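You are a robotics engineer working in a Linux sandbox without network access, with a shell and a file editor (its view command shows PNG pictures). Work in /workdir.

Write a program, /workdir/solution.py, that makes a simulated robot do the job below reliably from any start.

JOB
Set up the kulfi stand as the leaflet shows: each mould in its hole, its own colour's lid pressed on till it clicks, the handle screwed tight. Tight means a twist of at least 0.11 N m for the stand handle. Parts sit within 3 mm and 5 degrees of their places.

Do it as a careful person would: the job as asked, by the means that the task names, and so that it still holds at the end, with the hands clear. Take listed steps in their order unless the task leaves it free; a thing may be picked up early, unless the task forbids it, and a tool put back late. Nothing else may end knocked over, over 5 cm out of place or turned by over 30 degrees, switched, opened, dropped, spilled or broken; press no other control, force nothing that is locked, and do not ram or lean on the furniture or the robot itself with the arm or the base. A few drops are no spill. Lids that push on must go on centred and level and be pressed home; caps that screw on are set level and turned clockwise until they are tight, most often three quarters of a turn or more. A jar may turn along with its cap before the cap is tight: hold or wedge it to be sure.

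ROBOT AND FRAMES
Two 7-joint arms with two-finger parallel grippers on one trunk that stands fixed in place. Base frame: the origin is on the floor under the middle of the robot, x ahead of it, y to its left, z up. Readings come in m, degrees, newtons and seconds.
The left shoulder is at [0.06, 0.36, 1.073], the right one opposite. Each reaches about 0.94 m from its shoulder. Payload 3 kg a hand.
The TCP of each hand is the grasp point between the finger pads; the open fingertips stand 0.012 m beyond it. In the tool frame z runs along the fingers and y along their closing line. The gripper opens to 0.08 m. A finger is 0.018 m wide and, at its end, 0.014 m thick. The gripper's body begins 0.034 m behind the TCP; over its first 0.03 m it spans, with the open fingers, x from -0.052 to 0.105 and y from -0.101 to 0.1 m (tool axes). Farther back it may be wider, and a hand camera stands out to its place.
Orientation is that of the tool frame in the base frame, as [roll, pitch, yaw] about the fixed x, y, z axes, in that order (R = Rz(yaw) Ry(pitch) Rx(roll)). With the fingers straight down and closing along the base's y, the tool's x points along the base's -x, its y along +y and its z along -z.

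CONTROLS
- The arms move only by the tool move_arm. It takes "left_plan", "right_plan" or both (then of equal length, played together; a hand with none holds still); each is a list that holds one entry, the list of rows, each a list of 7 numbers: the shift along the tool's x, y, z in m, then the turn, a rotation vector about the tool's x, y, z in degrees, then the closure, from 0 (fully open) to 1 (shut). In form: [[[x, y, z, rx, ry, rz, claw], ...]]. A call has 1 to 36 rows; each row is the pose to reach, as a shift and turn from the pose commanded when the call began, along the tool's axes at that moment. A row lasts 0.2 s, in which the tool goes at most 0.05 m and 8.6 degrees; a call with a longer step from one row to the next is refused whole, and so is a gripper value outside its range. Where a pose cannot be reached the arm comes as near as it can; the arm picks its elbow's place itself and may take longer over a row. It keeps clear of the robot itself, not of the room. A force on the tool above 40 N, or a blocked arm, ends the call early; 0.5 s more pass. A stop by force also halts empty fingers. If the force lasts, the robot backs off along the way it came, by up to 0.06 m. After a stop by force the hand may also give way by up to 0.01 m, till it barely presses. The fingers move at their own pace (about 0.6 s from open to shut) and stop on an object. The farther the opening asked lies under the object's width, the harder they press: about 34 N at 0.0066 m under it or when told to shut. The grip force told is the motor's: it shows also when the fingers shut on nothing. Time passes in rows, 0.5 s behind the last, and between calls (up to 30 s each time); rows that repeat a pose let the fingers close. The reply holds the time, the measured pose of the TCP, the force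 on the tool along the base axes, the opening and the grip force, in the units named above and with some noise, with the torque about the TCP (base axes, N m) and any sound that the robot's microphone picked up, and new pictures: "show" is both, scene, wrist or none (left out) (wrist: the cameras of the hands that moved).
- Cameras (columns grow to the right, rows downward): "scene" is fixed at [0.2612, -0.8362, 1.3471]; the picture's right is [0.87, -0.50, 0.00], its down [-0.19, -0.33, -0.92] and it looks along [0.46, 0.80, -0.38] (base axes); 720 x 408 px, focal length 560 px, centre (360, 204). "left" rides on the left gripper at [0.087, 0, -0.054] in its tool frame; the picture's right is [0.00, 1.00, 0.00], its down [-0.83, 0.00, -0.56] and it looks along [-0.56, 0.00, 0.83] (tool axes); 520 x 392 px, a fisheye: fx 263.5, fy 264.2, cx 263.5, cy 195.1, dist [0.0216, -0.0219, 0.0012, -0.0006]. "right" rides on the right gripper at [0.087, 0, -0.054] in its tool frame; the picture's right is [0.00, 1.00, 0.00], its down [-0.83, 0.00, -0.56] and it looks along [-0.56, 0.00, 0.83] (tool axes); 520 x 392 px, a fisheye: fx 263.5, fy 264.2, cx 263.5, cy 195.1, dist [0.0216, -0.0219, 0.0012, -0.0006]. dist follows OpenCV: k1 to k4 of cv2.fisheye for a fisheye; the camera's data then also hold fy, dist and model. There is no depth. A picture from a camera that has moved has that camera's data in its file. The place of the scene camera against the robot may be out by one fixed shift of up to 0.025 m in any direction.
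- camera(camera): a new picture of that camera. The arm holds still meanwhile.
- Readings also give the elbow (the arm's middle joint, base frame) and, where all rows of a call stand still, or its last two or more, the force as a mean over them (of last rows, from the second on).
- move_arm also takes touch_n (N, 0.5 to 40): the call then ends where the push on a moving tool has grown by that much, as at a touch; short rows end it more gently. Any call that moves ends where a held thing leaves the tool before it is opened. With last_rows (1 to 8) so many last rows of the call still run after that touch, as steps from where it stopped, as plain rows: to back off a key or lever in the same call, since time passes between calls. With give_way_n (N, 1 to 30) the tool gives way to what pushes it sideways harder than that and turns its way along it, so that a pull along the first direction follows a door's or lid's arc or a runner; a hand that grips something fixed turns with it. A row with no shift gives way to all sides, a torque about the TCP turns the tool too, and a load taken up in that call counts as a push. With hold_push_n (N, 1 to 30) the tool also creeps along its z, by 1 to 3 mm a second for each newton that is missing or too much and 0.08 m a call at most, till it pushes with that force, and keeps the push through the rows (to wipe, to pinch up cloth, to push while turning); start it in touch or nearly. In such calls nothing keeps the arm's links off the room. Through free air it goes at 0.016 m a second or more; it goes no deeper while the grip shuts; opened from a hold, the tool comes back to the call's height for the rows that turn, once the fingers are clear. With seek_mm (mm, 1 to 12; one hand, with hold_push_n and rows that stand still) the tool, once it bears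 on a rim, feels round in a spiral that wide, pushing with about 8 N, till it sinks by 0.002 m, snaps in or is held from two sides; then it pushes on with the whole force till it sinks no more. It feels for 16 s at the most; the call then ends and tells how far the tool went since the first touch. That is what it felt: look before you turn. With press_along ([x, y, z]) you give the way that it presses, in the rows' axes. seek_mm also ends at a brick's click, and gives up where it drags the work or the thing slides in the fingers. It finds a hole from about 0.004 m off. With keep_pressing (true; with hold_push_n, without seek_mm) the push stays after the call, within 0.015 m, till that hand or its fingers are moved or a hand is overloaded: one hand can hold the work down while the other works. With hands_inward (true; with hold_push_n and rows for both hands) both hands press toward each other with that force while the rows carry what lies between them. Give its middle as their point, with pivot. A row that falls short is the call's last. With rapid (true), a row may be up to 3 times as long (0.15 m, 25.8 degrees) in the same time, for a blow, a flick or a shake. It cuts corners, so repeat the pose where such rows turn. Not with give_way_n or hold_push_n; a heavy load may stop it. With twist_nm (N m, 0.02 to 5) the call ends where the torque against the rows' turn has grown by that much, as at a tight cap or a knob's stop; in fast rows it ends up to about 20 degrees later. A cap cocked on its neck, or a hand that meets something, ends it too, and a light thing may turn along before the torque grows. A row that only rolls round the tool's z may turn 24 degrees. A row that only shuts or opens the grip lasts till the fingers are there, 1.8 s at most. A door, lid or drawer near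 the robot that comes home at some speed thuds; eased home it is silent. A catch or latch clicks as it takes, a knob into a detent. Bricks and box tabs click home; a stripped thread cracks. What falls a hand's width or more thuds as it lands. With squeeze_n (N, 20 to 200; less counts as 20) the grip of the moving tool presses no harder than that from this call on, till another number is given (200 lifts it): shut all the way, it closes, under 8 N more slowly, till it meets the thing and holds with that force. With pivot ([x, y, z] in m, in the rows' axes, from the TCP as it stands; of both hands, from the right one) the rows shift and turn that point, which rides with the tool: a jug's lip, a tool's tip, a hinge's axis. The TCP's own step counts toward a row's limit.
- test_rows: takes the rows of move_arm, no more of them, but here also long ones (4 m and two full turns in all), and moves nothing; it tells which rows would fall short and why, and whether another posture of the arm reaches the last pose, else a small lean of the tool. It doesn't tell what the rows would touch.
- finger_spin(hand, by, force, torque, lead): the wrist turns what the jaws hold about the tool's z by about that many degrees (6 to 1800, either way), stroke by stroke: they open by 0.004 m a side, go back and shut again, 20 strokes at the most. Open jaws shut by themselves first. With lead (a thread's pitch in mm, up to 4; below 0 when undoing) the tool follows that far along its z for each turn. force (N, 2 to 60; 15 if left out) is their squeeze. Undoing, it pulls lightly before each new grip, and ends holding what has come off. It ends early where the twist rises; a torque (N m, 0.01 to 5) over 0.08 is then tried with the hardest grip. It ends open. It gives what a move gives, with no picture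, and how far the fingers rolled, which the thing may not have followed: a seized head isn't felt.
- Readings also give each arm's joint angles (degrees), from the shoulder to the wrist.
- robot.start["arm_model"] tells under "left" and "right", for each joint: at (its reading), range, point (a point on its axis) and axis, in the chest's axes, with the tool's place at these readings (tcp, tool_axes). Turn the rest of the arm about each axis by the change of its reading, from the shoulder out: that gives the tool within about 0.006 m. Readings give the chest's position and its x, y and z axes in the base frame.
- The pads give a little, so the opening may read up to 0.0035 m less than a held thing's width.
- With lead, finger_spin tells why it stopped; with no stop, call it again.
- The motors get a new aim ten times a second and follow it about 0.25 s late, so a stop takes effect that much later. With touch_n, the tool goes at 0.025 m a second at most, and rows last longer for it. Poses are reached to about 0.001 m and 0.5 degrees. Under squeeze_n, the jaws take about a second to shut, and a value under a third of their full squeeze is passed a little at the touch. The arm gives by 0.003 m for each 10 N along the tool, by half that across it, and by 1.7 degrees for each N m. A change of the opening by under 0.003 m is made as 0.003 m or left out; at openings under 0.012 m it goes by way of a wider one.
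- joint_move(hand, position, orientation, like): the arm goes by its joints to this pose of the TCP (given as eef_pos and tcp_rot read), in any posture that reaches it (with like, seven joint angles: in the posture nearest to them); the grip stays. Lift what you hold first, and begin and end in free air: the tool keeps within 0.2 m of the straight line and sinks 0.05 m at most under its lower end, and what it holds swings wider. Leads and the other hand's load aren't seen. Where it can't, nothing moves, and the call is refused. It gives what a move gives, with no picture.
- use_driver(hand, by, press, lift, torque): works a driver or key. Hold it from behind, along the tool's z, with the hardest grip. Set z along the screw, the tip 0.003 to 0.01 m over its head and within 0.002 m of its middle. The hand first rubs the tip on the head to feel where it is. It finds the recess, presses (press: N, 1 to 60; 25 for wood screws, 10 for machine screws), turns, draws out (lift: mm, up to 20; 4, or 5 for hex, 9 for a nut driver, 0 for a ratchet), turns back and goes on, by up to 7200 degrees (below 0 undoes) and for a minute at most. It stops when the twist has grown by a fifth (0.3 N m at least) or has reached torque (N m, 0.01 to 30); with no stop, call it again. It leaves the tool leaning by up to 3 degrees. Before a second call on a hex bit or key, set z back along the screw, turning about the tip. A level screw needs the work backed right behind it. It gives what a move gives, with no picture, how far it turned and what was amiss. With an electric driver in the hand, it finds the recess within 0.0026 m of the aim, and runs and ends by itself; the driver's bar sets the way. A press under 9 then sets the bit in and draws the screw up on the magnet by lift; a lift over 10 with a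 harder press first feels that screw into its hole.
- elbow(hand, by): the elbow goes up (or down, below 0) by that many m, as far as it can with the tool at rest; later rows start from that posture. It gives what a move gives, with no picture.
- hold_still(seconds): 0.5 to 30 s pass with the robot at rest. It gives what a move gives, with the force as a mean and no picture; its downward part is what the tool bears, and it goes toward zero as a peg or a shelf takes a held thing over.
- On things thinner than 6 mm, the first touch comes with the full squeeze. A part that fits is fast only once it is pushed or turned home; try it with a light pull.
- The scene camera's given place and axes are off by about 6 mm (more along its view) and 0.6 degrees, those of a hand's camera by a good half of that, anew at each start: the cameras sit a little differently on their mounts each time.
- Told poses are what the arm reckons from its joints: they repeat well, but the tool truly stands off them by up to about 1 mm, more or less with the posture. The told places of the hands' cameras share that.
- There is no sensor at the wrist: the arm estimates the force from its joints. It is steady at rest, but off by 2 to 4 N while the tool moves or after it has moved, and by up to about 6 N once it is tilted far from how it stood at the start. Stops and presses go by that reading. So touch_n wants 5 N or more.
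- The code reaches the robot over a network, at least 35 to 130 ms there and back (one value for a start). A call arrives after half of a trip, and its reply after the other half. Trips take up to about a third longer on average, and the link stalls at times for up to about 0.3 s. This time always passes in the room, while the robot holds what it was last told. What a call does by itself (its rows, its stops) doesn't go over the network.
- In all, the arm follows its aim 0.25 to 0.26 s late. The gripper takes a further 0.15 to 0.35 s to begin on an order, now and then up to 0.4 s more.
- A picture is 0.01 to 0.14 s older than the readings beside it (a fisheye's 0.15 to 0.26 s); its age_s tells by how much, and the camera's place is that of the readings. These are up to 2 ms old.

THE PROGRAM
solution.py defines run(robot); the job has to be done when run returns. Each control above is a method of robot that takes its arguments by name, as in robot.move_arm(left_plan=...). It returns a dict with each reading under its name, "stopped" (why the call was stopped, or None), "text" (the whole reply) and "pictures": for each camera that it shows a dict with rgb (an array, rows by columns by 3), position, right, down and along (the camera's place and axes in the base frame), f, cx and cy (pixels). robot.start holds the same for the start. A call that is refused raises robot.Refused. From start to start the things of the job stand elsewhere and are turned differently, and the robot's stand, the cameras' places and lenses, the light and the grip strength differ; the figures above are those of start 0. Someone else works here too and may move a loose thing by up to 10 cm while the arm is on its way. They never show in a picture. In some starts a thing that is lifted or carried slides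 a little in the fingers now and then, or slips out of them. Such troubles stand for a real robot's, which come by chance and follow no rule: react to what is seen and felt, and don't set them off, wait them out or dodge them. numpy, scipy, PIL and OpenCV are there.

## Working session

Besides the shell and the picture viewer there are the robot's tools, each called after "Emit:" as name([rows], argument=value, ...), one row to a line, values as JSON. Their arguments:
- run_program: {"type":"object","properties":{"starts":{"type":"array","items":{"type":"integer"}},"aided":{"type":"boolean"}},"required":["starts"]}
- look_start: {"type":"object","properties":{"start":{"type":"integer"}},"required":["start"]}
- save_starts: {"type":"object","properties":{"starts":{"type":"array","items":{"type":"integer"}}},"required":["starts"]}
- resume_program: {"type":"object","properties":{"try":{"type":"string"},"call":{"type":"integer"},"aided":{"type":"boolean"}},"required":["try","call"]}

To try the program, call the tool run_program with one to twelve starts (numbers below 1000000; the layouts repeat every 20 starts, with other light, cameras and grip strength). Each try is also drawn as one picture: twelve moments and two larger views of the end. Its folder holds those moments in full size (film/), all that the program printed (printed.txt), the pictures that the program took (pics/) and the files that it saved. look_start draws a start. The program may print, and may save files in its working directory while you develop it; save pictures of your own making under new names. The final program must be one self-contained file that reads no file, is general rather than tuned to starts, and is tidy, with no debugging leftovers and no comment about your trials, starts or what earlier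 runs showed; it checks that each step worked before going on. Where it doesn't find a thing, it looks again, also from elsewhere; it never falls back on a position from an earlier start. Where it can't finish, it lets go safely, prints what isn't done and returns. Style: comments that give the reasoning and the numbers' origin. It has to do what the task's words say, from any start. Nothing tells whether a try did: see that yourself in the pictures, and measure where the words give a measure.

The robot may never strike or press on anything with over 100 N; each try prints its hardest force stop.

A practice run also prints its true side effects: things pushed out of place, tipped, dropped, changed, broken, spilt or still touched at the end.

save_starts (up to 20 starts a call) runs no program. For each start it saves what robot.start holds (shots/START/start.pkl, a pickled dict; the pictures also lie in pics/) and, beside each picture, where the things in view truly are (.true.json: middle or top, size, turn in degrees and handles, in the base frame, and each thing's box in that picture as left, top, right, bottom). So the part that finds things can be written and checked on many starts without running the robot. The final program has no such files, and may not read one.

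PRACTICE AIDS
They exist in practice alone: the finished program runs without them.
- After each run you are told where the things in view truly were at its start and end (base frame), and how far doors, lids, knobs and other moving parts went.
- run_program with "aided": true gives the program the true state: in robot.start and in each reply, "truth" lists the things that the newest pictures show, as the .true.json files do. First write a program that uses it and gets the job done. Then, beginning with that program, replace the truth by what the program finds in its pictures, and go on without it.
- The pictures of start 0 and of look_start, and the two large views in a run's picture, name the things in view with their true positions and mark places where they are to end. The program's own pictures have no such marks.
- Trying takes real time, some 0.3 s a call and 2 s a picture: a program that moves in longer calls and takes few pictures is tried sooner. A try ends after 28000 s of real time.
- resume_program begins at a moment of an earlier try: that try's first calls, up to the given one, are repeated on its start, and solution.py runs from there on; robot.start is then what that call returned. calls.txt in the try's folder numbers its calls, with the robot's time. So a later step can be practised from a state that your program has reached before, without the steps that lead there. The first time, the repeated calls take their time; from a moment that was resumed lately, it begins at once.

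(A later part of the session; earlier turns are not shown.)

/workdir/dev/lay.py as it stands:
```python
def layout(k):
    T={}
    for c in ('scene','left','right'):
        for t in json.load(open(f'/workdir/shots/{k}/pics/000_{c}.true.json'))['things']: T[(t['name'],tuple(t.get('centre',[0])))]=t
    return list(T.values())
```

```bash
cd /workdir && sed -n 280,362p src/d_job.py; cat dev/lg.sh
```

```text
    def plan_place(self, arm, part, hole):
        """How an arm brings a part home, given how the part sits in its hand."""
        solids = [solid for k, solid in seated_solids(self.stand, self.seated).items() if k != hole]
        # The fingertips are meant to come within 5 mm of the plate, so it counts as that much lower.
        solids.append((STAND_SHAPE, self.stand.shifted(-0.007 * Z)))
        place = hole_pose(self.stand, hole)
        grasps = seating_grasps(part, place, arm.azimuth(place.at))
        return self.roomiest(arm, grasps, solids, 0.1 if part.kind == "mould" else 0.05)

    def best_lean(self, arm, kind, hole):
        """How far the hand should lean as it takes a part from above.

        Some 10 degrees bring the far holes within reach and still keep the camera over the near ones.
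        """
        def merit(lean):
            room, grasp = self.plan_place(arm, Part(kind, "", held_from_above(kind, lean)), hole)
            return room - grasp.cost - 1e-4 * abs(lean - 10)
        return max((5, 10, 15, 20), key=merit)

    def plan_pick(self, arm, part, hole):
        solids = [(STAND_SHAPE, self.stand), *seated_solids(self.stand, self.seated).values()]
        solids += [(p.shape, p.pose) for p in self.loose if p is not part and p.pose.distance(part.pose) < 0.22]
        if part.pose.upright:
            return self.roomiest(arm, standing_grasps(part, self.best_lean(arm, part.kind, hole)), solids, HOVER)
        return self.roomiest(arm, lying_grasps(part), solids, HOVER)

    def choose_part(self, kind, hole):
        """Which part goes into a hole. Its twin goes into the hole opposite, so both must be in reach."""
        def reach(part, k):
            picker, top = self.nearest_arm(part.pose.at), self.home(kind, k).at
            placer = picker if part.pose.upright else self.other(picker)
            return -placer.overreach(Pose(top, hand_axes(placer.azimuth(top), 10)))
        if hole is None:
            # Other white things can pass for the handle from afar.
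            return min(self.loose_parts(kind, "white"),
                       key=lambda part: (count_near(part.pose, self.vacant, 0.02), not part.pose.upright))
        opposite = (hole + 3) % 6
        waiting = self.seated.get(opposite) != kind
        parts = self.loose_parts(kind, PLAN[hole], 1 + waiting)
        return max(parts, key=lambda part: min([reach(part, hole)] + [
            reach(twin, opposite) for twin in parts if twin is not part and waiting]))

    # ---- picking

    def measure_loose(self, arm, part, hole):
        """Look at a loose part from just over its grasp; gives the view, the fit's score and the pose."""
        hover = arm.reachable(self.plan_pick(arm, part, hole)[1].tool.backed(HOVER))
        if count_near(part.pose, self.laid_out, 0.008) and not count_near(part.pose, self.vacant, 0.008):
            view = arm.look_from(hover, FULL_OPENING)
            return view, *fit_loose([view], part.kind, part.colour, part.pose)
        # A part that has strayed may have anything next to it, so the hand stops at a touch. It may also
        # lie on the bare worktop or across a chock or a rim, so a second view measures its height and tilt.
        aside = np.cross(Z, heading(arm.azimuth(hover.at))) * arm.side
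        arm.move(*arm.route(arm.reachable(hover.raised_to(TRAVEL_HEIGHT))), opening=FULL_OPENING)
        side_view = arm.look(arm.reachable(hover.shifted(0.02 * Z + 0.05 * aside)), touch_n=10)
        view = arm.look(hover, touch_n=10)
        rough = best_fit(fit_loose([one], part.kind, part.colour, part.pose) for one in (view, side_view))
        fine = fit_loose([view, side_view], part.kind, part.colour, rough[1])
        return view, *(fine if fine[0] > CONFIRMED else rough)

    def close_in(self, arm, part, hole):
        """Measure a loose part from close by, following it if it was moved; gives it as it is now."""
        for _ in range(3):
            view, score, pose = self.measure_loose(arm, part, hole)
            if score > CONFIRMED and pose.distance(part.pose) < 0.012:
                part.pose = pose
                return part
            self.loose.remove(part)
            self.vacant.append(part.pose)
            # It may have been moved by up to 0.1 m; a mould reaches 0.06 m farther.
            self.note_loose(view, part.pose.at, 0.16, (part.kind,), (part.colour,))
            nearest = min(self.loose_parts(part.kind, part.colour), key=lambda p, was=part.pose: p.pose.distance(was))
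            if nearest.pose.distance(part.pose) > 0.16:
                raise Setback(f"the {part} is no longer where it was")
            part = nearest
        raise Setback(f"the {part} is not clear from close by")

    def pick(self, arm, part, hole):
        part = self.close_in(arm, part, hole)
        room, grasp = self.plan_pick(arm, part, hole)
        if room < -0.003:
            raise Setback(f"there is no room to take the {part}")
        arm.move(grasp.tool.backed(0.05), opening=grasp.opening)
# lg.sh run from to : condensed log lines between two sim times
awk -v a=$2 -v b=$3 '$1+0>=a && $1+0<=b' /workdir/runs/$1/log.txt | grep -v VIEW | sed -E 's/\.0([],])/\1/g; s/set_(mould|lid|handle)\///; s/ +/ /g; s/, /,/g' | cut -c1-${4:-230}
```

```bash
cd /workdir && cat src/c_arm.py
```

```text
# -------------------------------------------------------------------------------------- arms

FULL_OPENING = 0.08
# A little under the 0.05 m and 8.6 degrees that a row may have.
ROW_SHIFT, ROW_TURN, MOST_ROWS = 0.04, 7.5, 36
# The arm gives by 0.003 m for each 10 N along the tool.
GIVE = 0.0003
# From the arm's model: the wrist lies 0.207 m behind the TCP and 0.088 m to the side of the tool's
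# axis, and gets 0.719 m from the shoulder at most. Some is kept in hand against a straight elbow.
WRIST_BACK, WRIST_ASIDE, REACH = 0.207, 0.088, 0.703
# The last joint turns 164 degrees either way from its middle.
WRIST_RANGE = 155
# With the TCP at this height, a hand and the longest part (0.088 m) pass over the filled stand.
TRAVEL_HEIGHT = PLATE_TOP + 0.118


def hand_points(opening):
    """Points on the hand's outside in tool axes, from the gripper's data: palm, camera and fingers."""
    palm = product((-0.022, 0, 0.022), np.linspace(-0.101, 0.101, 21), (-0.034,))
    ends = product((-0.022, 0, 0.022), (-0.101, 0.101), (-0.045, -0.056, -0.07, -0.09))
    camera = product((0.085, 0.105), (-0.016, 0.016), (-0.034,))
    edges = [side * (opening / 2 + depth) for side in (-1, 1) for depth in (0, 0.007, 0.014)]
    fingers = product((-0.009, 0, 0.009), edges, (0.012, 0.004, -0.004, -0.012))
    return np.array([*palm, *ends, *camera, (-0.052, 0, -0.064), *fingers])


def still(count):
    return [np.zeros(6)] * count


def rolling(degrees, pace):
    """Rows that roll the tool about its own axis, clockwise seen from above, by at most pace a row."""
    return [(0, 0, 0, 0, 0, by) for by in np.linspace(0, degrees, int(abs(degrees) / pace) + 2)[1:]]


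@dataclass(eq=False)
class Part:
    """A mould, a lid or the handle; its pose is in tool axes while a hand holds it."""
    kind: str
    colour: str
    pose: Pose

    def __str__(self):
        return f"{self.colour} {self.kind}"

    @property
    def shape(self):
        return SHAPES[self.kind]


class Arm:
    def __init__(self, robot, name):
        self.robot, self.name = robot, name
        self.side = 1 if name == "left" else -1
        self.shoulder = np.array([0.06, 0.36 * self.side, 1.073])
        self.mount_error = ORIGIN
        self.held = None
        # The grasp with which the held part was picked up; None if the other hand passed it over.
        self.source = None
        self.heard_click = False
        self.read(robot.start)
        self.aim, self.opening = self.pose, FULL_OPENING

    def read(self, reply):
        axes = Rotation.from_euler("xyz", reply[f"{self.name}_tcp_rot"], degrees=True).as_matrix()
        self.pose = Pose(np.array(reply[f"{self.name}_eef_pos"]), axes)
        self.width = reply[f"{self.name}_grip_width"]
        self.twist = reply[f"{self.name}_ft_torque"][2]
        self.heard_click |= any(line.startswith("heard") and ("snap" in line or "click" in line)
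                                for line in reply["text"].splitlines())
        self.reply = reply

    def call(self, control, **arguments):
        try:
            self.read(control(**arguments))
        except self.robot.Refused as refusal:
            raise Setback(f"a move of the {self.name} arm was refused: {refusal}") from refusal
        # The thinnest thing to hold is the handle's stem, 0.014 m across.
        if self.held and self.width < 0.009:
            part, self.held, self.aim = self.held, None, self.pose
            raise Setback(f"the {part} slipped out of the {self.name} hand")

    def view(self):
        """The picture in the latest reply. The fingers and the palm, taken as cones, hide part of it."""
        finger, palm = ((-0.05, 0.014, 0.022, 0.012),), ((-0.1, 0.1, 0.036, 0.036),)
        screens = [(finger, self.pose @ ORIGIN.shifted(side * (self.width / 2 + 0.014) * Y)) for side in (-1, 1)]
        screens.append((palm, self.pose @ pointing(-0.064 * Z, Y)))
        return View(self.reply["pictures"][self.name], self.pose, screens, self.mount_error)

    def overreach(self, pose):
        """By how much a pose is too far away, below zero if it is not."""
        v = pose.backed(WRIST_BACK).at - self.shoulder
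        along = v @ pose.axis
        return np.hypot(np.linalg.norm(v - along * pose.axis) - WRIST_ASIDE, along) - REACH

    def reachable(self, pose):
        """The pose, drawn in towards the shoulder as far as need be."""
        while self.overreach(pose) > 0.005:
            pose = pose.shifted(0.005 * unit((self.shoulder - pose.at) * (1, 1, 0)))
        return pose

    def azimuth(self, at):
        return bearing(at - self.shoulder)

    def neutral_yaw(self, at):
        """The hand's heading with the last joint in the middle of its range: 45 degrees inwards of the arm's."""
        return self.azimuth(at) - 45 * self.side

    def wrist(self, pose):
        """The last joint's angle in a pose."""
        return wrapped(bearing(np.cross(pose.axes[:, 1], Z)) - self.neutral_yaw(pose.at))

    def play(self, rows, show="none", **options):
        """Run rows of shift and turn; tells whether the call was stopped."""
        closure = float(1 - self.opening / FULL_OPENING)
        plan = [[*map(float, row), closure] for row in rows]
        self.call(self.robot.move_arm, **{f"{self.name}_plan": [plan]}, show=show, **options)
        return bool(self.reply["stopped"])

    def follow(self, goals, step=ROW_SHIFT, rest=0, show="none", **options):
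        """Go through poses in straight lines; tells whether the arm was stopped on the way."""
        poses = [self.aim]
        for goal in goals:
            start = poses[-1]
            if self.overreach(goal) > max(0.011, self.overreach(start) + 0.001):
                raise Setback(f"the {self.name} arm would have to stretch too far")
            spin = Rotation.from_matrix(start.axes.T @ goal.axes).as_rotvec(degrees=True)
            count = int(max(goal.distance(start) / step, np.linalg.norm(spin) / ROW_TURN)) + 1
            poses += [Pose(start.at + (goal.at - start.at) * k / count, start.axes @ turn(spin, k / count))
                      for k in range(1, count + 1)]
        poses = poses[1:] + poses[-1:] * rest
        for first in range(0, len(poses), MOST_ROWS):
            batch, back = poses[first:first + MOST_ROWS], self.aim.inverse()
            rows = [[*(back @ p).at, *Rotation.from_matrix((back @ p).axes).as_rotvec(degrees=True)] for p in batch]
            stopped = self.play(rows, show if first + MOST_ROWS >= len(poses) else "none", **options)
            # Rows count from the commanded pose, which is not told: it is tracked here and pulled
            # towards the readings, and after a stop or a shortfall it is where the tool is.
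            miss = self.pose.at - batch[-1].at
            if stopped or np.linalg.norm(miss) > 0.003 or angle_between(self.pose.axis, batch[-1].axis) > 1.5:
                self.aim = self.pose
            else:
                spin = Rotation.from_matrix(self.pose.axes @ batch[-1].axes.T).as_rotvec()
                self.aim = batch[-1].nudged(0.5 * np.r_[miss, spin])
            if stopped:
                return True
        return False

    def move(self, *goals, opening=None, **options):
        """Go through free air."""
        self.opening = self.opening if opening is None else opening
        if self.follow(goals, **options):
            raise Setback(f"the {self.name} arm was stopped: {self.reply['stopped']}")
        if self.pose.distance(goals[-1]) > 0.015 or angle_between(self.pose.axis, goals[-1].axis) > 5:
            raise Setback(f"the {self.name} arm fell short")

    def route(self, goal):
        """Up, across and down to a pose, turning the hand the way round that its last joint can go."""
        first, last = self.wrist(self.aim), self.wrist(goal)
        if np.linalg.norm((goal.at - self.aim.at)[:2]) < 0.03 and abs(last - first) < 20:
            return [goal]
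        start, end = (self.reachable(pose.raised_to(TRAVEL_HEIGHT)) for pose in (self.aim, goal))
        middle = (start.at + end.at) / 2
        halfway = self.reachable(Pose(middle, hand_axes(self.neutral_yaw(middle) + (first + last) / 2, 0)))
        steps = ((start, self.aim.at[2] < TRAVEL_HEIGHT - 0.005), (halfway, abs(last - first) > 135),
                 (end, goal.at[2] < TRAVEL_HEIGHT - 0.005), (goal, True))
        return [pose for pose, needed in steps if needed]

    def look(self, *goals, **options):
        """Go through poses and take a picture. It is up to 0.26 s old, so the arm first rests for two rows."""
        self.move(*(goals or [self.aim]), rest=2, show="wrist", **options)
        return self.view()

    def look_from(self, pose, opening=None):
        return self.look(*self.route(self.reachable(pose)), opening=opening)

    def feel(self, goal, force, step=0.005):
        """Go towards a pose until something is touched; tells whether it was."""
        return self.follow([goal], step=step, touch_n=force)

    def grip(self, opening, **options):
        """Open or shut the hand. A part that jumps in the closing jaws ends the call before they are done."""
        self.opening = opening
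        if self.play(still(2), **options):
            self.play(still(2), **options)

    def let_go(self, opening):
        self.held = None
        self.grip(opening)

    def press(self, force, rows, **options):
        """Push straight down through the rows; tells whether the call was stopped."""
        down = -Z @ self.aim.axes
        stopped = self.play(rows, hold_push_n=force, press_along=[*map(float, down)], **options)
        self.aim = self.pose if stopped else self.pose.shifted(-force * GIVE * Z)
        return stopped

    def ease(self):
        """Take the push off, so that the hand does not sink when it opens."""
        self.follow([self.pose])

    def raise_elbow(self):
        """Turning the hand far makes the elbow swing out to the side, where it could meet the room."""
        elbow = np.array(self.reply[f"{self.name}_elbow"])
        if abs((elbow - self.shoulder) @ np.cross(Z, heading(self.azimuth(self.pose.at)))) > 0.12:
            self.call(self.robot.elbow, hand=self.name, by=0.3)

    def refold(self, pose):
        """Go to a pose by the joints, in the posture that the arm began with: the way out of a joint's stop."""
        self.call(self.robot.joint_move, hand=self.name, position=pose.at.tolist(),
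                  orientation=Rotation.from_matrix(pose.axes).as_euler("xyz", degrees=True).tolist(),
                  like=list(self.robot.start[f"{self.name}_joint angles"]))
        self.aim = self.pose
```

```bash
cd /workdir && for s in 801 802 803 804 806 809; do echo == $s; grep -n -i 'INJECT\|Setback\|Not done\|set up\|way back' runs/020_start$s/printed.txt | cut -c1-220; done; ls runs/020_start806
```

```text
== 801
1:240 INJECT orange mould 2 [-6.0, 92.0, 115.0]
2:249 Setback: the orange mould slipped out of the left hand.
3:278 Setback: there is no room to take the orange mould.
4:306 Setback: there is no room to take the orange mould.
5:335 Setback: there is no room to take the orange mould.
6:364 Setback: there is no room to take the orange mould.
7:458 Setback: the left hand missed the orange lid.
8:492 INJECT orange lid 5 [-9.0, 243.0, 118.0]
9:499 Setback: the orange lid slipped out of the left hand.
10:637 INJECT white handle None [-17.0, -331.0, 118.0]
11:644 Setback: the white handle slipped out of the right hand.
12:806 Not done: the orange mould at 150 degrees is not in its hole.
== 802
1:134 INJECT green mould 4 [2.0, 125.0, 115.0]
2:143 Setback: the green mould slipped out of the left hand.
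3:178 Setback: the green mould is no longer where it was.
4:232 Setback: the green mould is no longer where it was.
5:287 Setback: the green mould is no longer where it was.
6:521 INJECT pink lid 0 [-36.0, 240.0, 108.0]
7:527 Setback: the pink lid slipped out of the left hand.
8:576 Setback: the right hand missed the orange lid.
9:736 INJECT white handle None [20.0, -261.0, 118.0]
10:744 Setback: the white handle slipped out of the right hand.
11:906 The kulfi stand is set up.
== 803
1:228 INJECT orange mould 2 [-22.0, -66.0, 120.0]
2:237 Setback: the orange mould slipped out of the right hand.
3:277 Setback: no loose orange mould was found.
4:313 Setback: no loose orange mould was found.
5:350 Setback: no loose orange mould was found.
6:386 Setback: no loose orange mould was found.
7:544 INJECT green lid 1 [-52.0, 150.0, 79.0]
8:550 Setback: the green lid slipped out of the left hand.
9:600 INJECT white handle None [3.0, -307.0, 118.0]
10:607 Setback: the white handle slipped out of the right hand.
11:773 Not done: the orange mould at 150 degrees is not in its hole.
== 804
1:180 INJECT pink mould 3 [-7.0, 81.0, 115.0]
2:189 Setback: the pink mould slipped out of the left hand.
3:230 Setback: no loose pink mould was found.
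4:267 Setback: no loose pink mould was found.
5:306 Setback: no loose pink mould was found.
6:343 Setback: no loose pink mould was found.
7:452 INJECT pink lid 0 [-27.0, 171.0, 118.0]
8:458 Setback: the pink lid slipped out of the left hand.
9:621 INJECT white handle None [-1.0, -393.0, 118.0]
10:627 Setback: the white handle slipped out of the right hand.
11:813 Not done: the pink mould at -150 degrees is not in its hole.
== 806
1:282 INJECT green mould 1 [-2.0, -100.0, 114.0]
2:291 Setback: the green mould slipped out of the right hand.
3:436 INJECT green lid 4 [-13.0, -107.0, 118.0]
4:442 Setback: the green lid slipped out of the right hand.
5:576 INJECT white handle None [6.0, -115.0, 118.0]
6:584 Setback: the white handle slipped out of the right hand.
7:768 Not done: the handle is not on.
== 809
1:44 INJECT pink mould 0 [16.0, -98.0, 111.0]
2:53 Setback: the pink mould slipped out of the right hand.
3:82 Setback: there is no room to take the pink mould.
4:113 Setback: there is no room to take the pink mould.
5:142 Setback: there is no room to take the pink mould.
6:173 Setback: there is no room to take the pink mould.
7:370 Setback: there is no room to take the green mould.
8:395 Setback: there is no room to take the green mould.
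9:418 Setback: there is no room to take the green mould.
10:441 Setback: there is no room to take the green mould.
11:466 Setback: there is no room to take the green mould.
12:562 INJECT orange lid 2 [-53.0, 320.0, 113.0]
13:569 Setback: the orange lid slipped out of the left hand.
14:620 INJECT white handle None [36.0, -398.0, 118.0]
15:626 Setback: the white handle slipped out of the right hand.
16:790 Not done: the pink mould at 30 degrees is not in its hole; the green mould at 90 degrees is not in its hole.
calls.txt
film
film.png
log.txt
pics
printed.txt
solution.py
views.pkl
```

```bash
cd /workdir && sh dev/lg.sh 020_start806 735 775 260; cat dev/vt.py; cat dev/wrap.py
```

```text
 735.8 #336 r tighten/twist_handle 2 {'squeeze_n': 200} [680.4,-68.6,1009] [-180,0.1,9.8] w 0.0309 F [-0.2,-1.6,-1] T 0.01 q [-8,34,41,89,-24,66,-151]
 736.9 #337 r tighten/twist_handle 3 {'hold_push_n': 13} [680.6,-68.5,1009] [-180,0,9.8] w 0.0309 F [-4.8,-3.2,13.6] T 0.0 q [-7,34,41,89,-24,66,-151]
 739.1 #338 r tighten/twist_handle 6 {'hold_push_n': 13,'twist_nm': 0.25} [680.7,-68,1008.8] [-180,-0.1,-20.1] w 0.0309 F [-2.8,-1.4,12.2] T -0.06 q [-4,32,36,89,-20,65,-123]
 739.9 #339 r tighten/twist_handle 1 [680.7,-68,1008.8] [-180,-0.1,-20.1] w 0.0309 F [-1.7,-0.6,4.5] T 0.01 q [-4,32,36,89,-20,65,-123] miss [0,0,0]
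 741.7 #340 r tighten/twist_handle 2 [680.7,-68,1008.7] [-180,-0.1,-20.1] w 0.0499 F [0,-1.2,-1] T -0.01 q [-4,32,36,89,-20,65,-123]
 742.7 #341 r tighten/twist_handle 2 [681.1,-68,1005.4] [179.7,0.2,10.4] w 0.0499 F [0.1,-1,1.2] T 0.15 q [-7,34,41,89,-24,66,-152]
 743.5 #342 r tighten/twist_handle 1 [680.7,-69.2,1010.7] [-179.7,-0.1,10.1] w 0.0499 F [0.9,-0.9,-0.9] T -0.1 q [-8,34,41,89,-23,66,-152] miss [-0.2,-0.7,0.7]
 745.4 #343 r tighten/twist_handle 2 {'squeeze_n': 200} [680.6,-69.3,1010.4] [-179.7,0,9.7] w 0.0309 F [0.6,0.3,-0.3] T 0.06 q [-8,34,41,89,-23,66,-152]
 746.5 #344 r tighten/twist_handle 3 {'hold_push_n': 13} [680.7,-69.2,1010.3] [-179.8,-0.2,9.6] w 0.0309 F [-1.8,-2.2,14] T 0.06 q [-8,34,41,89,-23,66,-151]
 748.3 #345 r tighten/twist_handle 6 {'hold_push_n': 13,'twist_nm': 0.25} [680.6,-68.8,1010.2] [-179.6,-0.3,-20.2] w 0.0309 F [-0.1,1,10] T 0.19 q [-4,32,36,90,-20,65,-123]
 749.1 #346 r tighten/twist_handle 1 [680.7,-68.8,1010.2] [-179.6,-0.3,-20.2] w 0.0309 F [-0.4,2.7,5] T 0.19 q [-4,32,36,90,-20,65,-123] miss [0.1,0,0]
 750.7 #347 r tighten/twist_handle 2 [680.6,-68.8,1010.2] [-179.7,-0.3,-20.2] w 0.0499 F [-0.5,0.1,-1.7] T 0.2 q [-4,32,36,90,-20,65,-123]
 751.6 #348 r tighten/twist_handle 2 [680.8,-69.9,1006.5] [180,0,10.4] w 0.0499 F [0.1,-0.9,0.1] T -0.04 q [-7,34,41,89,-23,66,-152]
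 752.5 #349 r tighten/twist_handle 1 [681,-68.2,1010.2] [-180,0,9.9] w 0.0499 F [0.5,-1,-2.6] T -0.14 q [-7,34,41,89,-23,66,-152] miss [0.1,0.3,0.2]
 754.0 #350 r tighten/twist_handle 2 {'squeeze_n': 200} [681,-68.6,1010] [-179.9,0,9.9] w 0.0309 F [0.7,-2.1,-2] T 0.02 q [-7,34,41,89,-23,66,-152]
 755.2 #351 r tighten/twist_handle 3 {'hold_push_n': 13} [681.1,-68.6,1010] [-179.9,-0.2,9.9] w 0.0309 F [-2.5,-4.3,13.9] T 0.01 q [-7,34,41,89,-23,66,-152]
 757.8 #352 r tighten/twist_handle 6 {'hold_push_n': 13,'twist_nm': 0.25} [681.2,-68.2,1009.9] [-179.8,-0.3,-19.8] w 0.0309 F [-3.7,-4.2,13.1] T 0.18 q [-3,32,36,89,-20,65,-124]
 758.5 #353 r tighten/twist_handle 1 [681.2,-68.2,1009.9] [-179.8,-0.3,-19.8] w 0.0309 F [-2.6,-3.4,7.8] T 0.14 q [-3,32,36,89,-20,65,-124] miss [0,0,0]
 760.3 #354 r tighten/twist_handle 2 [681.1,-68.1,1009.9] [-179.8,-0.3,-19.8] w 0.0499 F [-1.9,-2.4,1] T -0.03 q [-3,32,36,89,-20,65,-124]
 761.9 #355 r tighten/back_out 5 [681.4,-68.5,1081.6] [-179.5,0.1,-20.3] w 0.0499 F [0.3,-0.6,-2.4] T -0.07 q [-3,29,37,83,-17,74,-125] miss [0.2,-0.3,-3.3]
 761.9 #355 STAND q 0.84 moved 1.0 err [-0.6,0.8,-0] tilt 0.0/0 yaw 31.7
 761.9 #355 SEATED None handle False q 0.36 [-0.2,-1,0.1]
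 763.0 #356 r recover/withdraw 2 [680.7,-68.1,1131.5] [-179.5,0.1,-20.3] w 0.0499 F [0,-1.7,-1.3] T 0.09 q [-2,28,37,76,-16,81,-126] miss [-0.6,0.8,-0.1]
 768.0 #357 r recover/withdraw/park 22 [612.4,-378.9,1112.8] [-179.8,5.1,-179.9] w 0.0499 F [0.2,-0.3,-0.2] T 0.05 q [-19,-4,16,118,1,61,-3] miss [1,-0.7,0.8]
 768.0 #357 PRINT Not done: the handle is not on.
import sys,pickle,glob,json,time
for _f in ('a_geom','b_vision'): exec(open(f'/workdir/src/{_f}.py').read())
exec(open('/workdir/dev/lay.py').read())
np.set_printoptions(suppress=True,precision=2,linewidth=200)
def L(f):
    r=pickle.load(open(f,'rb')); return list(r['pictures'].values())[0], r
def stand_true(T):
    t=[t for t in T if t['name']=='kulfi stand'][0]
    return Pose(np.r_[t['centre'][:2],PLATE_TOP],turn(Z,30+wrapped(t['yaw']+90,60)))
def draw(view,sets,sc=3,crop=True):
    im=cv2.resize(view.picture['rgb'][:,:,::-1],None,fx=sc,fy=sc,interpolation=cv2.INTER_CUBIC); allp=[]
    for pts,col in sets:
        uv=(view.pixels(pts)+0.5)*sc-0.5; allp.append(uv)
        for u,v in uv: cv2.circle(im,(int(round(u*16)),int(round(v*16))),16,col,-1,cv2.LINE_AA,4)
    if crop and allp:
        a=np.vstack(allp); lo=np.maximum(a.min(0)-20*sc,0).astype(int); hi=(a.max(0)+20*sc).astype(int); im=im[lo[1]:hi[1],lo[0]:hi[0]]
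    return im[::-1,::-1]
def sheet(ims,f,cols,W=400,H=400):
    out=[]
    for im in ims:
        s=min(W/im.shape[1],H/im.shape[0]); im=cv2.resize(im,None,fx=s,fy=s,interpolation=cv2.INTER_AREA); c=np.zeros((H,W,3),np.uint8); c[:im.shape[0],:im.shape[1]]=im[:H,:W]; out.append(c)
    while len(out)%cols: out.append(out[0]*0)
    cv2.imwrite(f,np.vstack([np.hstack(out[k:k+cols]) for k in range(0,len(out),cols)]))
exec(open('/workdir/src/c_arm.py').read())
exec(open("/workdir/src/d_job.py").read())
def PP(p): return None if p is None else Pose(np.array(p[0]),np.array(p[1]))
def views(run):
    out=[]
    for d in pickle.load(open(f'/workdir/runs/{run}/views.pkl','rb')):
        pic=dict(d['pic']); pic['rgb']=cv2.imdecode(pic['rgb'],cv2.IMREAD_COLOR)
        a=Arm.__new__(Arm); a.name=d['hand']; a.pose=PP(d['tool']); a.width=d['width']; a.mount_error=PP(d['mount']); a.reply={'pictures':{a.name:pic}}
        v=a.view(); v.d=d; v.stand=PP(d['stand']); v.seated=d['seated']; v.who=d['who']; v.truth=d['truth']
        v.held={k:(x[0],x[1],PP(x[2]),PP(x[3])) for k,x in d['held'].items()}; out.append(v)
    return out
def recal(V,say=False):
    for hand in('left','right'):
        vs=[v for v in V if 'calibrate_camera' in v.who and v.d['hand']==hand][-3:]
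        q,e,s=calibrate(vs,vs[0].stand)
        if say: print(hand,'%.2f'%q,e.at*1e3,Rotation.from_matrix(e.axes).as_rotvec(degrees=True),(s.at-stand_true(vs[1].truth).at)*1e3)
        off=s.at-stand_true(vs[1].truth).at; off[2]=0
        for v in V:
            if v.d['hand']==hand: v.camera=v.told@e; v.calibrated=True; v.off=off
    return V
RUNS=['010_start16']+['011_start%d'%k for k in(20,27,32,41,48,65,74,99)]


# ======================= development logging (not part of the final program)
import sys as _sys, pickle as _pickle, traceback as _tb, functools as _ft
_LOG=[]; _TXT=[]; _STATE={'t':0,'truth':None,'calls':0}
def _r(v,k=1e3,n=1): return np.round(np.asarray(v)*k,n).tolist()
def _say(*a): _TXT.append('%6.1f #%d '%(_STATE['t'],_STATE['calls'])+' '.join(map(str,a)))
def _who():
    f=_sys._getframe(2); n=[]
    while f:
        if type(f.f_locals.get('self')).__name__=='Job' and f.f_code.co_name not in('work','attempt','w','<lambda>','fill','fetch'): n.append(f.f_code.co_name)
        f=f.f_back
    return '/'.join(n[::-1])
_NAMES={'mould':'%s kulfi mould','lid':'%s mould lid'}
def _true(kind,colour,at):
    T=[t for t in _STATE['truth'] or [] if t['name']==(_NAMES[kind]%colour if kind in _NAMES else {'handle':'stand handle','stand':'kulfi stand'}[kind])]
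    return min(T,key=lambda t:np.linalg.norm(np.array(t['centre'])-at)) if T else None
def _err(kind,colour,pose):
    c=pose.backed({'mould':.044,'lid':.0085,'handle':.0375,'stand':.035}[kind]).at; t=_true(kind,colour,c)
    return '' if t is None else 'err %s tilt %.1f/%s'%(_r(c-t['centre']),angle_between(pose.axis,Z),t.get('tilt'))
class _Robot:
    def __init__(s,r): s._r=r; s.start=r.start; s.Refused=r.Refused
    def __getattr__(s,name):
        def call(**kw):
            rep=getattr(s._r,name)(**kw); _STATE['calls']+=1; _STATE['t']=rep.get('time',_STATE['t']); _STATE['truth']=rep.get('truth')
            h='left' if 'left_plan' in kw or kw.get('hand')=='left' else 'right'
            extra=[l for l in rep['text'].split('\n') if l.strip() and not l.startswith(('left_','right_','chest','time','pictures'))]
            extra=[l for l in extra if "joints allow" not in l]; o={k:v for k,v in kw.items() if k not in('left_plan','right_plan','show','press_along')}
            if h+'_eef_pos' in rep: _say('   ',h[0],_who(),len(kw.get(h+'_plan',[[]])[0]),o or '',_r(rep[h+'_eef_pos']),rep[h+'_tcp_rot'],'w',rep[h+'_grip_width'],'F',rep[h+'_ft_force'],'T',rep[h+'_ft_torque'][2],'q',_r(rep[h+'_joint angles'],1,0),*[e[:150] for e in extra])
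            return rep
        return call
def _patch(cls,name,after):
    f=getattr(cls,name)
    def w(self,*a,**k):
        r=f(self,*a,**k); after(self,r,None,*a,**k); return r
    setattr(cls,name,w)
def _view(self,v,pre):
    pic={k:(cv2.imencode('.png',x)[1] if k=='rgb' else x) for k,x in v.picture.items()}; J=_STATE['job']; P=lambda p:None if p is None else (p.at,p.axes)
    _LOG.append(dict(who=_who(),call=_STATE['calls'],hand=self.name,pic=pic,tool=P(v.tool),width=self.width,mount=P(self.mount_error),truth=_STATE['truth'],stand=P(J.stand),seated=dict(J.seated),
        held={a.name:(a.held.kind,a.held.colour,P(a.held.pose),P(a.pose)) for a in J.arms if a.held},loose=[(p.kind,p.colour,P(p.pose)) for p in J.loose]))
    _say('VIEW',len(_LOG)-1,self.name,_who())
_patch(Arm,'view',_view)
def _follow(self,r,pre,goals,**k):
    _TXT[-1]+=' miss %s'%_r(self.pose.at-goals[-1].at)
_patch(Arm,'follow',_follow)
_fit=fit
def fit(*a,**k):
    r=_fit(*a,**k); _STATE['fit']=r; return r
_patch(Job,'track_stand',lambda s,r,p,*a:_say('STAND q %.2f moved %.1f'%(_STATE['fit'][0],r*1e3),_err('stand','',s.stand),'yaw %.1f'%bearing(s.stand.axes[:,0])))
_fit_held=fit_held
def fit_held(*a):
    r=_fit_held(*a); _STATE['held']=r; return r
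_th=Job.track_held
def _held(views,h):
    pre=h.held.pose; _th(views,h); q,loc=_STATE['held']
    _say('HELD',h.held.kind,'q %.2f'%q,'change',_r(loc.at-pre.at),_r(np.cross(pre.axis,loc.axis),57.3),'| fit',_err(h.held.kind,h.held.colour,h.pose@loc),'| prior',_err(h.held.kind,h.held.colour,h.pose@pre),'' if h.held.pose is not pre else 'kept')
Job.track_held=staticmethod(_held)
_patch(Job,'note_seated',lambda s,r,p,v,kind,hole:_say('SEATED',hole,kind,r,'q %.2f'%_STATE['fit'][0],_r(_STATE['fit'][1].at-s.home(kind,hole).at)))
_patch(Job,'plan_pick',lambda s,r,p,arm,part,*a:_say('PICK',arm.name,part.kind,part.colour,'merit %.1f'%(r[0]*1e3),_r(Rotation.from_matrix(r[1].tool.axes@hand_axes(0,0).T).as_euler('ZYX',degrees=True),1,0),_r(part.pose.at),_r(part.pose.axis,1,2),_err(part.kind,part.colour,part.pose)))
_patch(Job,'plan_place',lambda s,r,p,arm,part,hole:part.colour and _say('PLACE',arm.name,part.kind,hole,'merit %.1f'%(r[0]*1e3),_r(Rotation.from_matrix(r[1].tool.axes@hand_axes(0,0).T).as_euler('ZYX',degrees=True),1,0),'tilt %.0f'%angle_between(r[1].part.axis,Z)))
_patch(Job,'calibrate_camera',lambda s,r,p,arm:_say('CAL',arm.name,_r(arm.mount_error.at),_r(Rotation.from_matrix(arm.mount_error.axes).as_rotvec(),57.3,2),_err('stand','',s.stand)))
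_patch(Job,'survey',lambda s,r,p:_say('LOOSE',[(q.kind[0]+q.colour[0],_r(q.pose.at,1e3,0)) for q in s.loose]))
_init=Job.__init__
def _i(s,r): _init(s,r); _STATE['job']=s
Job.__init__=_i
_print=print
def print(*a): _say('PRINT',*a); _print('%.0f'%_STATE['t'],*a)
_run=run
def run(robot):
    _STATE['truth']=robot.start.get('truth')
    try: _run(_Robot(robot))
    except Exception: _print(_tb.format_exc()[-700:]); _say(_tb.format_exc())
    finally:
        open('log.txt','w').write('\n'.join(_TXT)+'\n'); _pickle.dump(_LOG,open('views.pkl','wb'))
```

```bash
cd /workdir && cat src/b_vision.py
```

```text
# ------------------------------------------------------------------------------------ vision

class View:
    """A hand camera's picture, with the pose of the tool and the shapes of the hand that are in the way."""

    def __init__(self, picture, tool, screens, mount_error=ORIGIN):
        self.picture, self.tool, self.screens = picture, tool, screens
        self.told = Pose(np.array(picture["position"]),
                         np.column_stack([picture[k] for k in ("right", "down", "along")]))
        self.camera, self.calibrated = self.told @ mount_error, mount_error is not ORIGIN
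        self.focal = np.array([picture["f"], picture["fy"]])
        self.centre = np.array([picture["cx"], picture["cy"]])
        self.maps = {}

    @property
    def eye(self):
        return self.camera.at

    def pixels(self, points):
        """OpenCV's fisheye model."""
        p = self.camera.local(points)
        r = np.hypot(p[..., 0], p[..., 1]) + 1e-12
        t = np.arctan2(r, p[..., 2])
        bent = t * np.polyval([*self.picture["dist"][::-1], 1], np.minimum(t, 1.5) ** 2)
        return self.centre + self.focal * p[..., :2] * (bent / r)[..., None]

    def shows(self, points, screens=()):
        # The picture is black beyond about one focal length from its centre.
        uv = self.pixels(points)
        shown = ((uv > 3) & (uv < np.array(self.picture["rgb"].shape[1::-1]) - 4)).all(-1)
        shown &= np.linalg.norm(uv - self.centre, axis=-1) < 0.96 * self.focal[0]
        for shape, pose in (*self.screens, *screens):
            shown &= ~pierces(shape, pose, self.eye, points, upto=1)
        return shown

    def sample(self, image, points):
        uv = self.pixels(points).astype(np.float32)
        return cv2.remap(image, uv[..., 0], uv[..., 1], cv2.INTER_LINEAR)

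    @cached_property
    def smooth(self):
        return cv2.GaussianBlur(self.picture["rgb"].astype(np.float32), (0, 0), 0.7)

    @cached_property
    def brightness(self):
        """The 15 grey levels keep the grain of dark pixels from passing for colour."""
        return self.smooth.max(-1) + 15

    def strength(self, colour):
        """How much of a colour each pixel has. Being linear in the light, it keeps blurred edges in place."""
        if colour not in self.maps:
            r, g, b = np.moveaxis(self.smooth, -1, 0)
            chroma = (r - (g + b) / 2) + 0.866j * (g - b)
            if colour == "white":
                value = (r + g + b) / 3 - abs(chroma)
            else:
                chroma = chroma * np.exp(-1j * np.radians(HUES[colour]))
                value = np.maximum(chroma.real - abs(chroma.imag), 0)
            self.maps[colour] = value.astype(np.float32)
        return self.maps[colour]

    def likeness(self, colour):
        """From 0 to 1, how surely each pixel has the colour, in light or shade."""
        if colour == "white":
            # Lit white plastic is some 140 grey levels or more.
            return np.clip(self.strength(colour) / 140, 0, 1)
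        # The granite is a dull orange, so the orange parts (saturation over 0.6) get a higher bar.
        least = 0.40 if colour == "orange" else 0.15
        return np.clip((self.strength(colour) / self.brightness - least) / 0.12, 0, 1)


def silhouette(shape, pose, eye):
    """Points about 2 mm apart on a shape's outline as seen from the eye, and the outward direction at each."""
    e = pose.local(eye)
    points, tangents = [], []
    for s0, s1, r0, r1 in shape:
        for s, r in ((s0, r0), (s1, r1)):
            out = heading(np.linspace(0, 360, int(r * 3000), endpoint=False))
            points.append(r * out + s * Z)
            tangents.append(np.cross(Z, out))
        slope = (r1 - r0) / (s1 - s0)
        graze = (r0 + slope * (e[2] - s0)) / (np.hypot(e[0], e[1]) + 1e-9)
        if abs(graze) < 1:
            s = np.arange(s0 + 0.001, s1, 0.002)[:, None]
            for side in (-1, 1):
                out = heading(bearing(e) + side * np.degrees(np.arccos(graze)))
                points.append((r0 + slope * (s - s0)) * out + s * Z)
                tangents.append(np.tile(Z + slope * out, (len(s), 1)))
    # Of all these rims and flanks, the outline is what has the shape on one side only.
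    points = pose.world(np.vstack(points))
    normals = unit(np.cross(np.vstack(tangents) @ pose.axes.T, points - eye))
    ahead, behind = (pierces(shape, pose, eye, points + k * normals) for k in (0.0002, -0.0002))
    normals[ahead] *= -1
    return points[ahead != behind], normals[ahead != behind]


def circle(pose, radius, eye, count):
    out = heading(np.linspace(0, 360, count, endpoint=False)) @ pose.axes.T
    points = pose.at + radius * out
    normals = unit(np.cross(np.cross(pose.axis, out), points - eye))
    return points, normals * np.sign((normals * out).sum(-1))[:, None]


def hole_pose(stand, hole, height=0.0):
    """The pose that far over a hole's middle; hole None is the stud in the middle of the plate."""
    return stand @ ORIGIN.shifted(height * Z + (0 if hole is None else HOLE_RING * heading(60 * hole)))


def levelled(stand):
    """A fit lets the stand's height and tilt give a little; they are known, and must not drift from fit to fit."""
    return Pose(np.r_[stand.at[:2], PLATE_TOP], turn(Z, bearing(stand.axes[:, 0])))


def seated_solids(stand, seated):
    return {hole: (SEATED_SHAPES[kind], hole_pose(stand, hole, SEATED_TOP[kind])) for hole, kind in seated.items()}


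def find_edges(view, colour, points, normals, span):
    """Search across an outline, span pixels each way, for the step down from the thing's colour.

    Gives the step's offset, a weight for its clearness and the size of a pixel there.
    """
    pixel = np.linalg.norm(points - view.eye, axis=-1) / view.focal[0]
    if not len(points):
        return pixel, pixel, pixel
    steps = np.arange(-span - 2, span + 2.01, 0.25)
    lines = points[:, None] + (pixel[:, None] * steps)[..., None] * normals[:, None]
    # A wide search would catch on shadows, which the likeness hardly shows.
    image = 60 * view.likeness(colour) if span > 14 else view.strength(colour)
    fall = -4 * gaussian_filter1d(view.sample(image, lines), 3, axis=1, order=1, mode="nearest")
    peak = np.zeros(fall.shape, bool)
    peak[:, 1:-1] = (fall[:, 1:-1] >= fall[:, :-2]) & (fall[:, 1:-1] > fall[:, 2:])
    score = np.where(peak & (abs(steps) <= span), fall * np.exp(-0.5 * (steps / span) ** 2), 0)
    best = np.clip(score.argmax(1), 1, len(steps) - 2)
    before, top, after = (fall[np.arange(len(points)), best + k] for k in (-1, 0, 1))
    offset = steps[best] + 0.25 * np.clip(0.5 * (after - before) / (2 * top - before - after + 1e-9), -1, 1)
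    # Grain makes slopes of up to 1.5 grey levels a pixel.
    weight = np.where(score.max(1) > 0, np.clip((top - 1.5) / 6, 0, 1), 0)
    return offset * pixel, weight, pixel


def part_outline(view, shape, colour, screens=()):
    """The visible outline of one part as a function of its pose, in the form that fit() takes."""
    def outline(pose):
        points, normals = silhouette(shape, pose, view.eye)
        shown = view.shows(points, screens)
        return [(view, colour, points[shown], normals[shown])]
    return outline


def stand_outline(view, seated, screens=()):
    """The same for the stand: its rim, its empty holes and the parts that are in it."""
    def outline(pose):
        solids = seated_solids(pose, seated)
        rings = [circle(pose, PLATE_RADIUS, view.eye, 120)]
        for hole in set(range(6)) - set(seated):
            points, normals = circle(hole_pose(pose, hole), HOLE_RADIUS, view.eye, 45)
            rings.append((points, -normals))
        points, normals = (np.vstack(column) for column in zip(*rings))
        shown = view.shows(points, (*screens, *solids.values()))
        pieces = [(view, "white", points[shown], normals[shown])]
        for hole in set(seated) - {None}:
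            others = [solid for k, solid in solids.items() if k != hole]
            pieces += part_outline(view, solids[hole][0], PLAN[hole], (*screens, *others))(solids[hole][1])
        return pieces
    return outline


def joined(outlines):
    return lambda pose: [piece for outline in outlines for piece in outline(pose)]


def measure(pieces, span):
    """For all pieces of an outline: points, normals, and what find_edges gives for them."""
    found = [(*piece[2:], *find_edges(*piece, span)) for piece in pieces]
    return (np.concatenate(column) for column in zip(*found))


def agreement(pieces, within=0.001):
    """The share of an outline that has an edge in the picture within a small distance or 1.5 pixels."""
    _, _, offsets, weights, pixel = measure(pieces, 4)
    if len(offsets) < 20:
        return 0.0
    return float(np.mean((weights > 0.2) & (abs(offsets) < np.maximum(within, 1.5 * pixel))))


def motion_rows(points, normals, about):
    """How far a small shift and turn carries each point along its normal."""
    return np.hstack([normals, np.cross(points - about, normals)])


def robust_step(rows, offsets, weights, scale, prior_rows, prior_offsets):
    """Least squares that gives up on edges lying more than a few times scale from the rest."""
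    step = np.zeros(rows.shape[1])
    for soften in (4, 2, 1, 1):
        w = weights / (1 + ((rows @ step - offsets) / (soften * scale)) ** 2) ** 2 / (2 * scale) ** 2
        step = np.linalg.solve((rows.T * w) @ rows + prior_rows.T @ prior_rows,
                               (rows.T * w) @ offsets + prior_rows.T @ prior_offsets)
    return step


def fit(outline, guess, leeway, frame=ORIGIN.axes, spans=(12, 8, 4, 3, 2)):
    """Pull an outline onto the picture's edges; gives the agreement and the pose.

    leeway is how far the guess may be off along and about the three axes of frame; spans is how
    many pixels each round searches, from coarse to fine.
    """
    prior = np.kron(np.eye(2), frame.T) / np.r_[leeway[:3], np.radians(leeway[3:])][:, None]
    pose, moved = guess, np.zeros(6)
    for span in spans:
        points, normals, offsets, weights, pixel = measure(outline(pose), span)
        step = robust_step(motion_rows(points, normals, pose.at), offsets, weights, pixel * max(0.7, span / 4),
                           prior, -prior @ moved)
        pose, moved = pose.nudged(step), moved + step
    return agreement(outline(pose)), pose


def best_fit(fits):
    return max(fits, key=lambda found: found[0], default=(0.0, None))


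def calibrate(views, stand):
    """Find how a hand's camera sits on its mount from views of the empty stand at different hand angles.

    The unknowns are the mount's error (6), the stand's pose (6) and the arm's own error in each
    view (3); the leeways of the first and last are the robot's stated errors. Gives the worst
    agreement, the mount's error and the stand's pose.
    """
    leeway = np.r_[[0.004] * 3, np.radians([0.4] * 3), 0.02, 0.02, 0.0003, np.radians([0.05, 0.05, 10]),
                   [0.0004] * (3 * len(views))]
    error, stand, moved = ORIGIN, levelled(stand), np.zeros(len(leeway))
    for span in (14, 10, 6, 4, 2, 2):
        blocks, scores = [], []
        for k, view in enumerate(views):
            own = slice(12 + 3 * k, 15 + 3 * k)
            view.camera = view.told @ error
            pieces = stand_outline(view, {})(stand.shifted(moved[own]))
            points, normals, *edges = measure(pieces, span)
            rows = np.zeros((len(points), len(leeway)))
            rows[:, :6] = -motion_rows(view.camera.local(points), normals @ view.camera.axes, 0)
            rows[:, 6:12] = motion_rows(points, normals, stand.at)
            rows[:, own] = normals
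            blocks.append((rows, *edges))
            scores.append(agreement(pieces))
        rows, offsets, weights, pixel = (np.concatenate(column) for column in zip(*blocks))
        step = robust_step(rows, offsets, weights, pixel * max(0.7, span / 4), np.diag(1 / leeway), -moved / leeway)
        error, stand, moved = error @ ORIGIN.nudged(step[:6]), stand.nudged(step[6:12]), moved + step
    return min(scores), error, stand


# Searches lay the picture onto a level grid; cells of 2 mm land well within a fit's reach.
CELL = 0.002


def grid(centre, half):
    steps = np.arange(-round(half / CELL), round(half / CELL) + 1) * CELL
    return centre + steps[:, None, None] * X + steps[None, :, None] * Y


def footprint(shape, pose, half):
    """Which cells of a grid round the origin a shape covers when seen from straight above."""
    return pierces(shape, pose, 100 * Z, grid(np.zeros(3), half))


def spots(view, likeness, centre, half, footprints, least, most):
    """Where one of the footprints matches the picture laid onto the level plane through centre.

    Gives the best few as (place, index of the footprint). The match is the likeness inside the
    footprint less that in a band 4 to 10 mm outside it.
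    """
    cells = grid(centre, half)
    plane = view.sample(likeness, cells)
    scores = []
    for inside in footprints:
        away = cv2.distanceTransform((~inside).astype(np.uint8), cv2.DIST_L2, 3)
        band = (away >= 2) & (away <= 5)
        scores.append(cv2.filter2D(plane, -1, (inside / inside.sum() - band / band.sum()).astype(np.float32)))
    score, which = np.max(scores, axis=0), np.argmax(scores, axis=0)
    peaks = np.argwhere((score >= cv2.dilate(score, np.ones((15, 15), np.uint8))) & (score > least))
    return [(cells[p], which[p]) for p in sorted(map(tuple, peaks), key=lambda p: -score[p])[:most]]


# The stand only slides and turns, but a camera that is not yet calibrated also sees it higher or lower.
STAND_LEEWAY = (0.01, 0.01, 0.0003, 0.05, 0.05, 10)
UNCALIBRATED_LEEWAY = (0.01, 0.01, 0.004, 0.4, 0.4, 10)


def search_stand(view, near, half, seated, screens=()):
    """Search for the stand round a pose, turned by less than half the angle between two holes."""
    poses = [Pose(np.zeros(3), turn(Z, by) @ near.axes) for by in range(-30, 30, 5)]
    footprints = [footprint(STAND_SHAPE, ORIGIN, 0.1) for _ in poses]
    for plate, pose in zip(footprints, poses):
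        for hole in set(range(6)) - set(seated):
            plate &= ~footprint(((-0.01, 0, HOLE_RADIUS, HOLE_RADIUS),), hole_pose(pose, hole), 0.1)
    likeness = np.max([view.likeness(colour) for colour in ("white", *(HUES if seated else ()))], axis=0)
    outline = stand_outline(view, seated, screens)
    leeway = STAND_LEEWAY if view.calibrated else UNCALIBRATED_LEEWAY
    return best_fit(fit(outline, poses[k].shifted(at), leeway)
                    for at, k in spots(view, likeness, near.at, half, footprints, 0.1, 6))


# A part in plain view stands out along three quarters of its outline or more, and under glare along
# half of it; an outline laid where there is no part reaches about a third. A search, which tries
# many places, asks for more than the check of one known place.
FOUND, CONFIRMED = 0.66, 0.45


def stands_out(pieces):
    """The share of an outline that has the part's colour 3 mm inside it and not 3 mm outside."""
    (view, colour, points, normals), = pieces
    if len(points) < 20:
        return 0.0
    inside, outside = view.sample(view.likeness(colour), points + np.multiply.outer((-0.003, 0.003), normals))
    bar = 0.65 * max(np.median(inside), 0.6)
    return float(np.mean((inside > bar) & (outside < bar)))


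def fit_loose(views, kind, colour, guess):
    """Fit a loose part. From one view its height and tilt are taken as guessed; two views measure them too."""
    # A standing handle's white foot is lost against its white holder, so only the knob is fitted.
    knob = kind == "handle" and guess.upright
    outlines = [part_outline(view, KNOB_SHAPE if knob else SHAPES[kind], colour) for view in views]
    leeway = (0.01, 0.01, 0.0002, 0.3, 0.3, 10) if len(views) == 1 else (0.01, 0.01, 0.005, 5, 5, 10)
    edges, pose = fit(joined(outlines), guess, leeway, spans=(12, 8, 6, 4, 3, 2))
    score = min(stands_out(outline(pose)) for outline in outlines)
    if kind != "handle":
        return score, pose
    # There are other white things about, but only the handle is white all along its stem, which
    # in shade is still 0.4 times as bright as the knob. The test ends short of the foot's dark socket.
    line = pose.world(np.linspace(0, -0.058, 15)[None, :, None] * Z)
    knob_white, *stem_white = views[0].sample(views[0].strength(colour), line)[0]
    return min(score, edges) * (min(stem_white) > 0.35 * knob_white), pose


def search_loose(view, kind, colour, centre, half):
    """The loose parts of one kind and colour that the view shows round a place, best first."""
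    found = []
    for slope, top, middle in POSTURES[kind]:
        axes = [turn(Z, yaw) @ turn(Y, -slope) @ X for yaw in range(0, 360 if slope < 90 else 1, 15)]
        poses = [pointing(middle * axis, axis) for axis in axes]
        footprints = [footprint(SHAPES[kind], pose, 0.062) for pose in poses]
        level = np.r_[centre[:2], TRAY_FLOOR + top - poses[0].at[2]]
        fits = [fit_loose([view], kind, colour, poses[k].shifted(at))
                for at, k in spots(view, view.likeness(colour), level, half, footprints, 0.2, 12)]
        found += [pose for score, pose in sorted(fits, key=lambda f: -f[0]) if score > FOUND]
    if kind == "lid":
        # From above, the wide end of a mould looks much like a lid.
        moulds = search_loose(view, "mould", colour, centre, half + 0.04)
        found = [pose for pose in found if all(gap(SHAPES["mould"], mould, pose.at) > 0.01 for mould in moulds)]
    return found


def fit_held(views, tool, part):
    """Find how a part sits in a hand; gives the agreement and its pose in tool axes.

    Between flat pads it can slide and pitch, and rock a little; it turns about the TCP as it does.
    """
    outlines = joined([part_outline(view, part.shape, part.colour) for view in views])
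    rock = 4 if part.kind == "mould" else 1
    leeway = (0.004, 0.001, 0.004, rock, 6, rock)

    def outline(pose):
        return outlines(pose @ part.pose)
    score, pose = fit(outline, tool, leeway, tool.axes)
    # One fit reaches over about 5 mm and 10 degrees, so others start farther off, in two rings.
    for shift, pitch in ((0.009, 18), (0.017, 34)):
        slides = [Pose(np.array([x, 0, z]), turn(Y, by))
                  for x, z, by in product((0, -shift, shift), (0, 0.009), (0, -pitch, pitch))]
        slid = best_fit(fit(outline, tool @ slide, leeway, tool.axes, (28, 18, 12, 8, 4, 3, 2)) for slide in slides)
        # Starting afresh from the better fit frees it from the pull of its first guess.
        score, pose = fit(outline, slid[1] if slid[0] > score + 0.04 else pose, leeway, tool.axes, (6, 4, 3, 2))
        if score > 0.6:
            break
    return score, tool.inverse() @ pose @ part.pose
```

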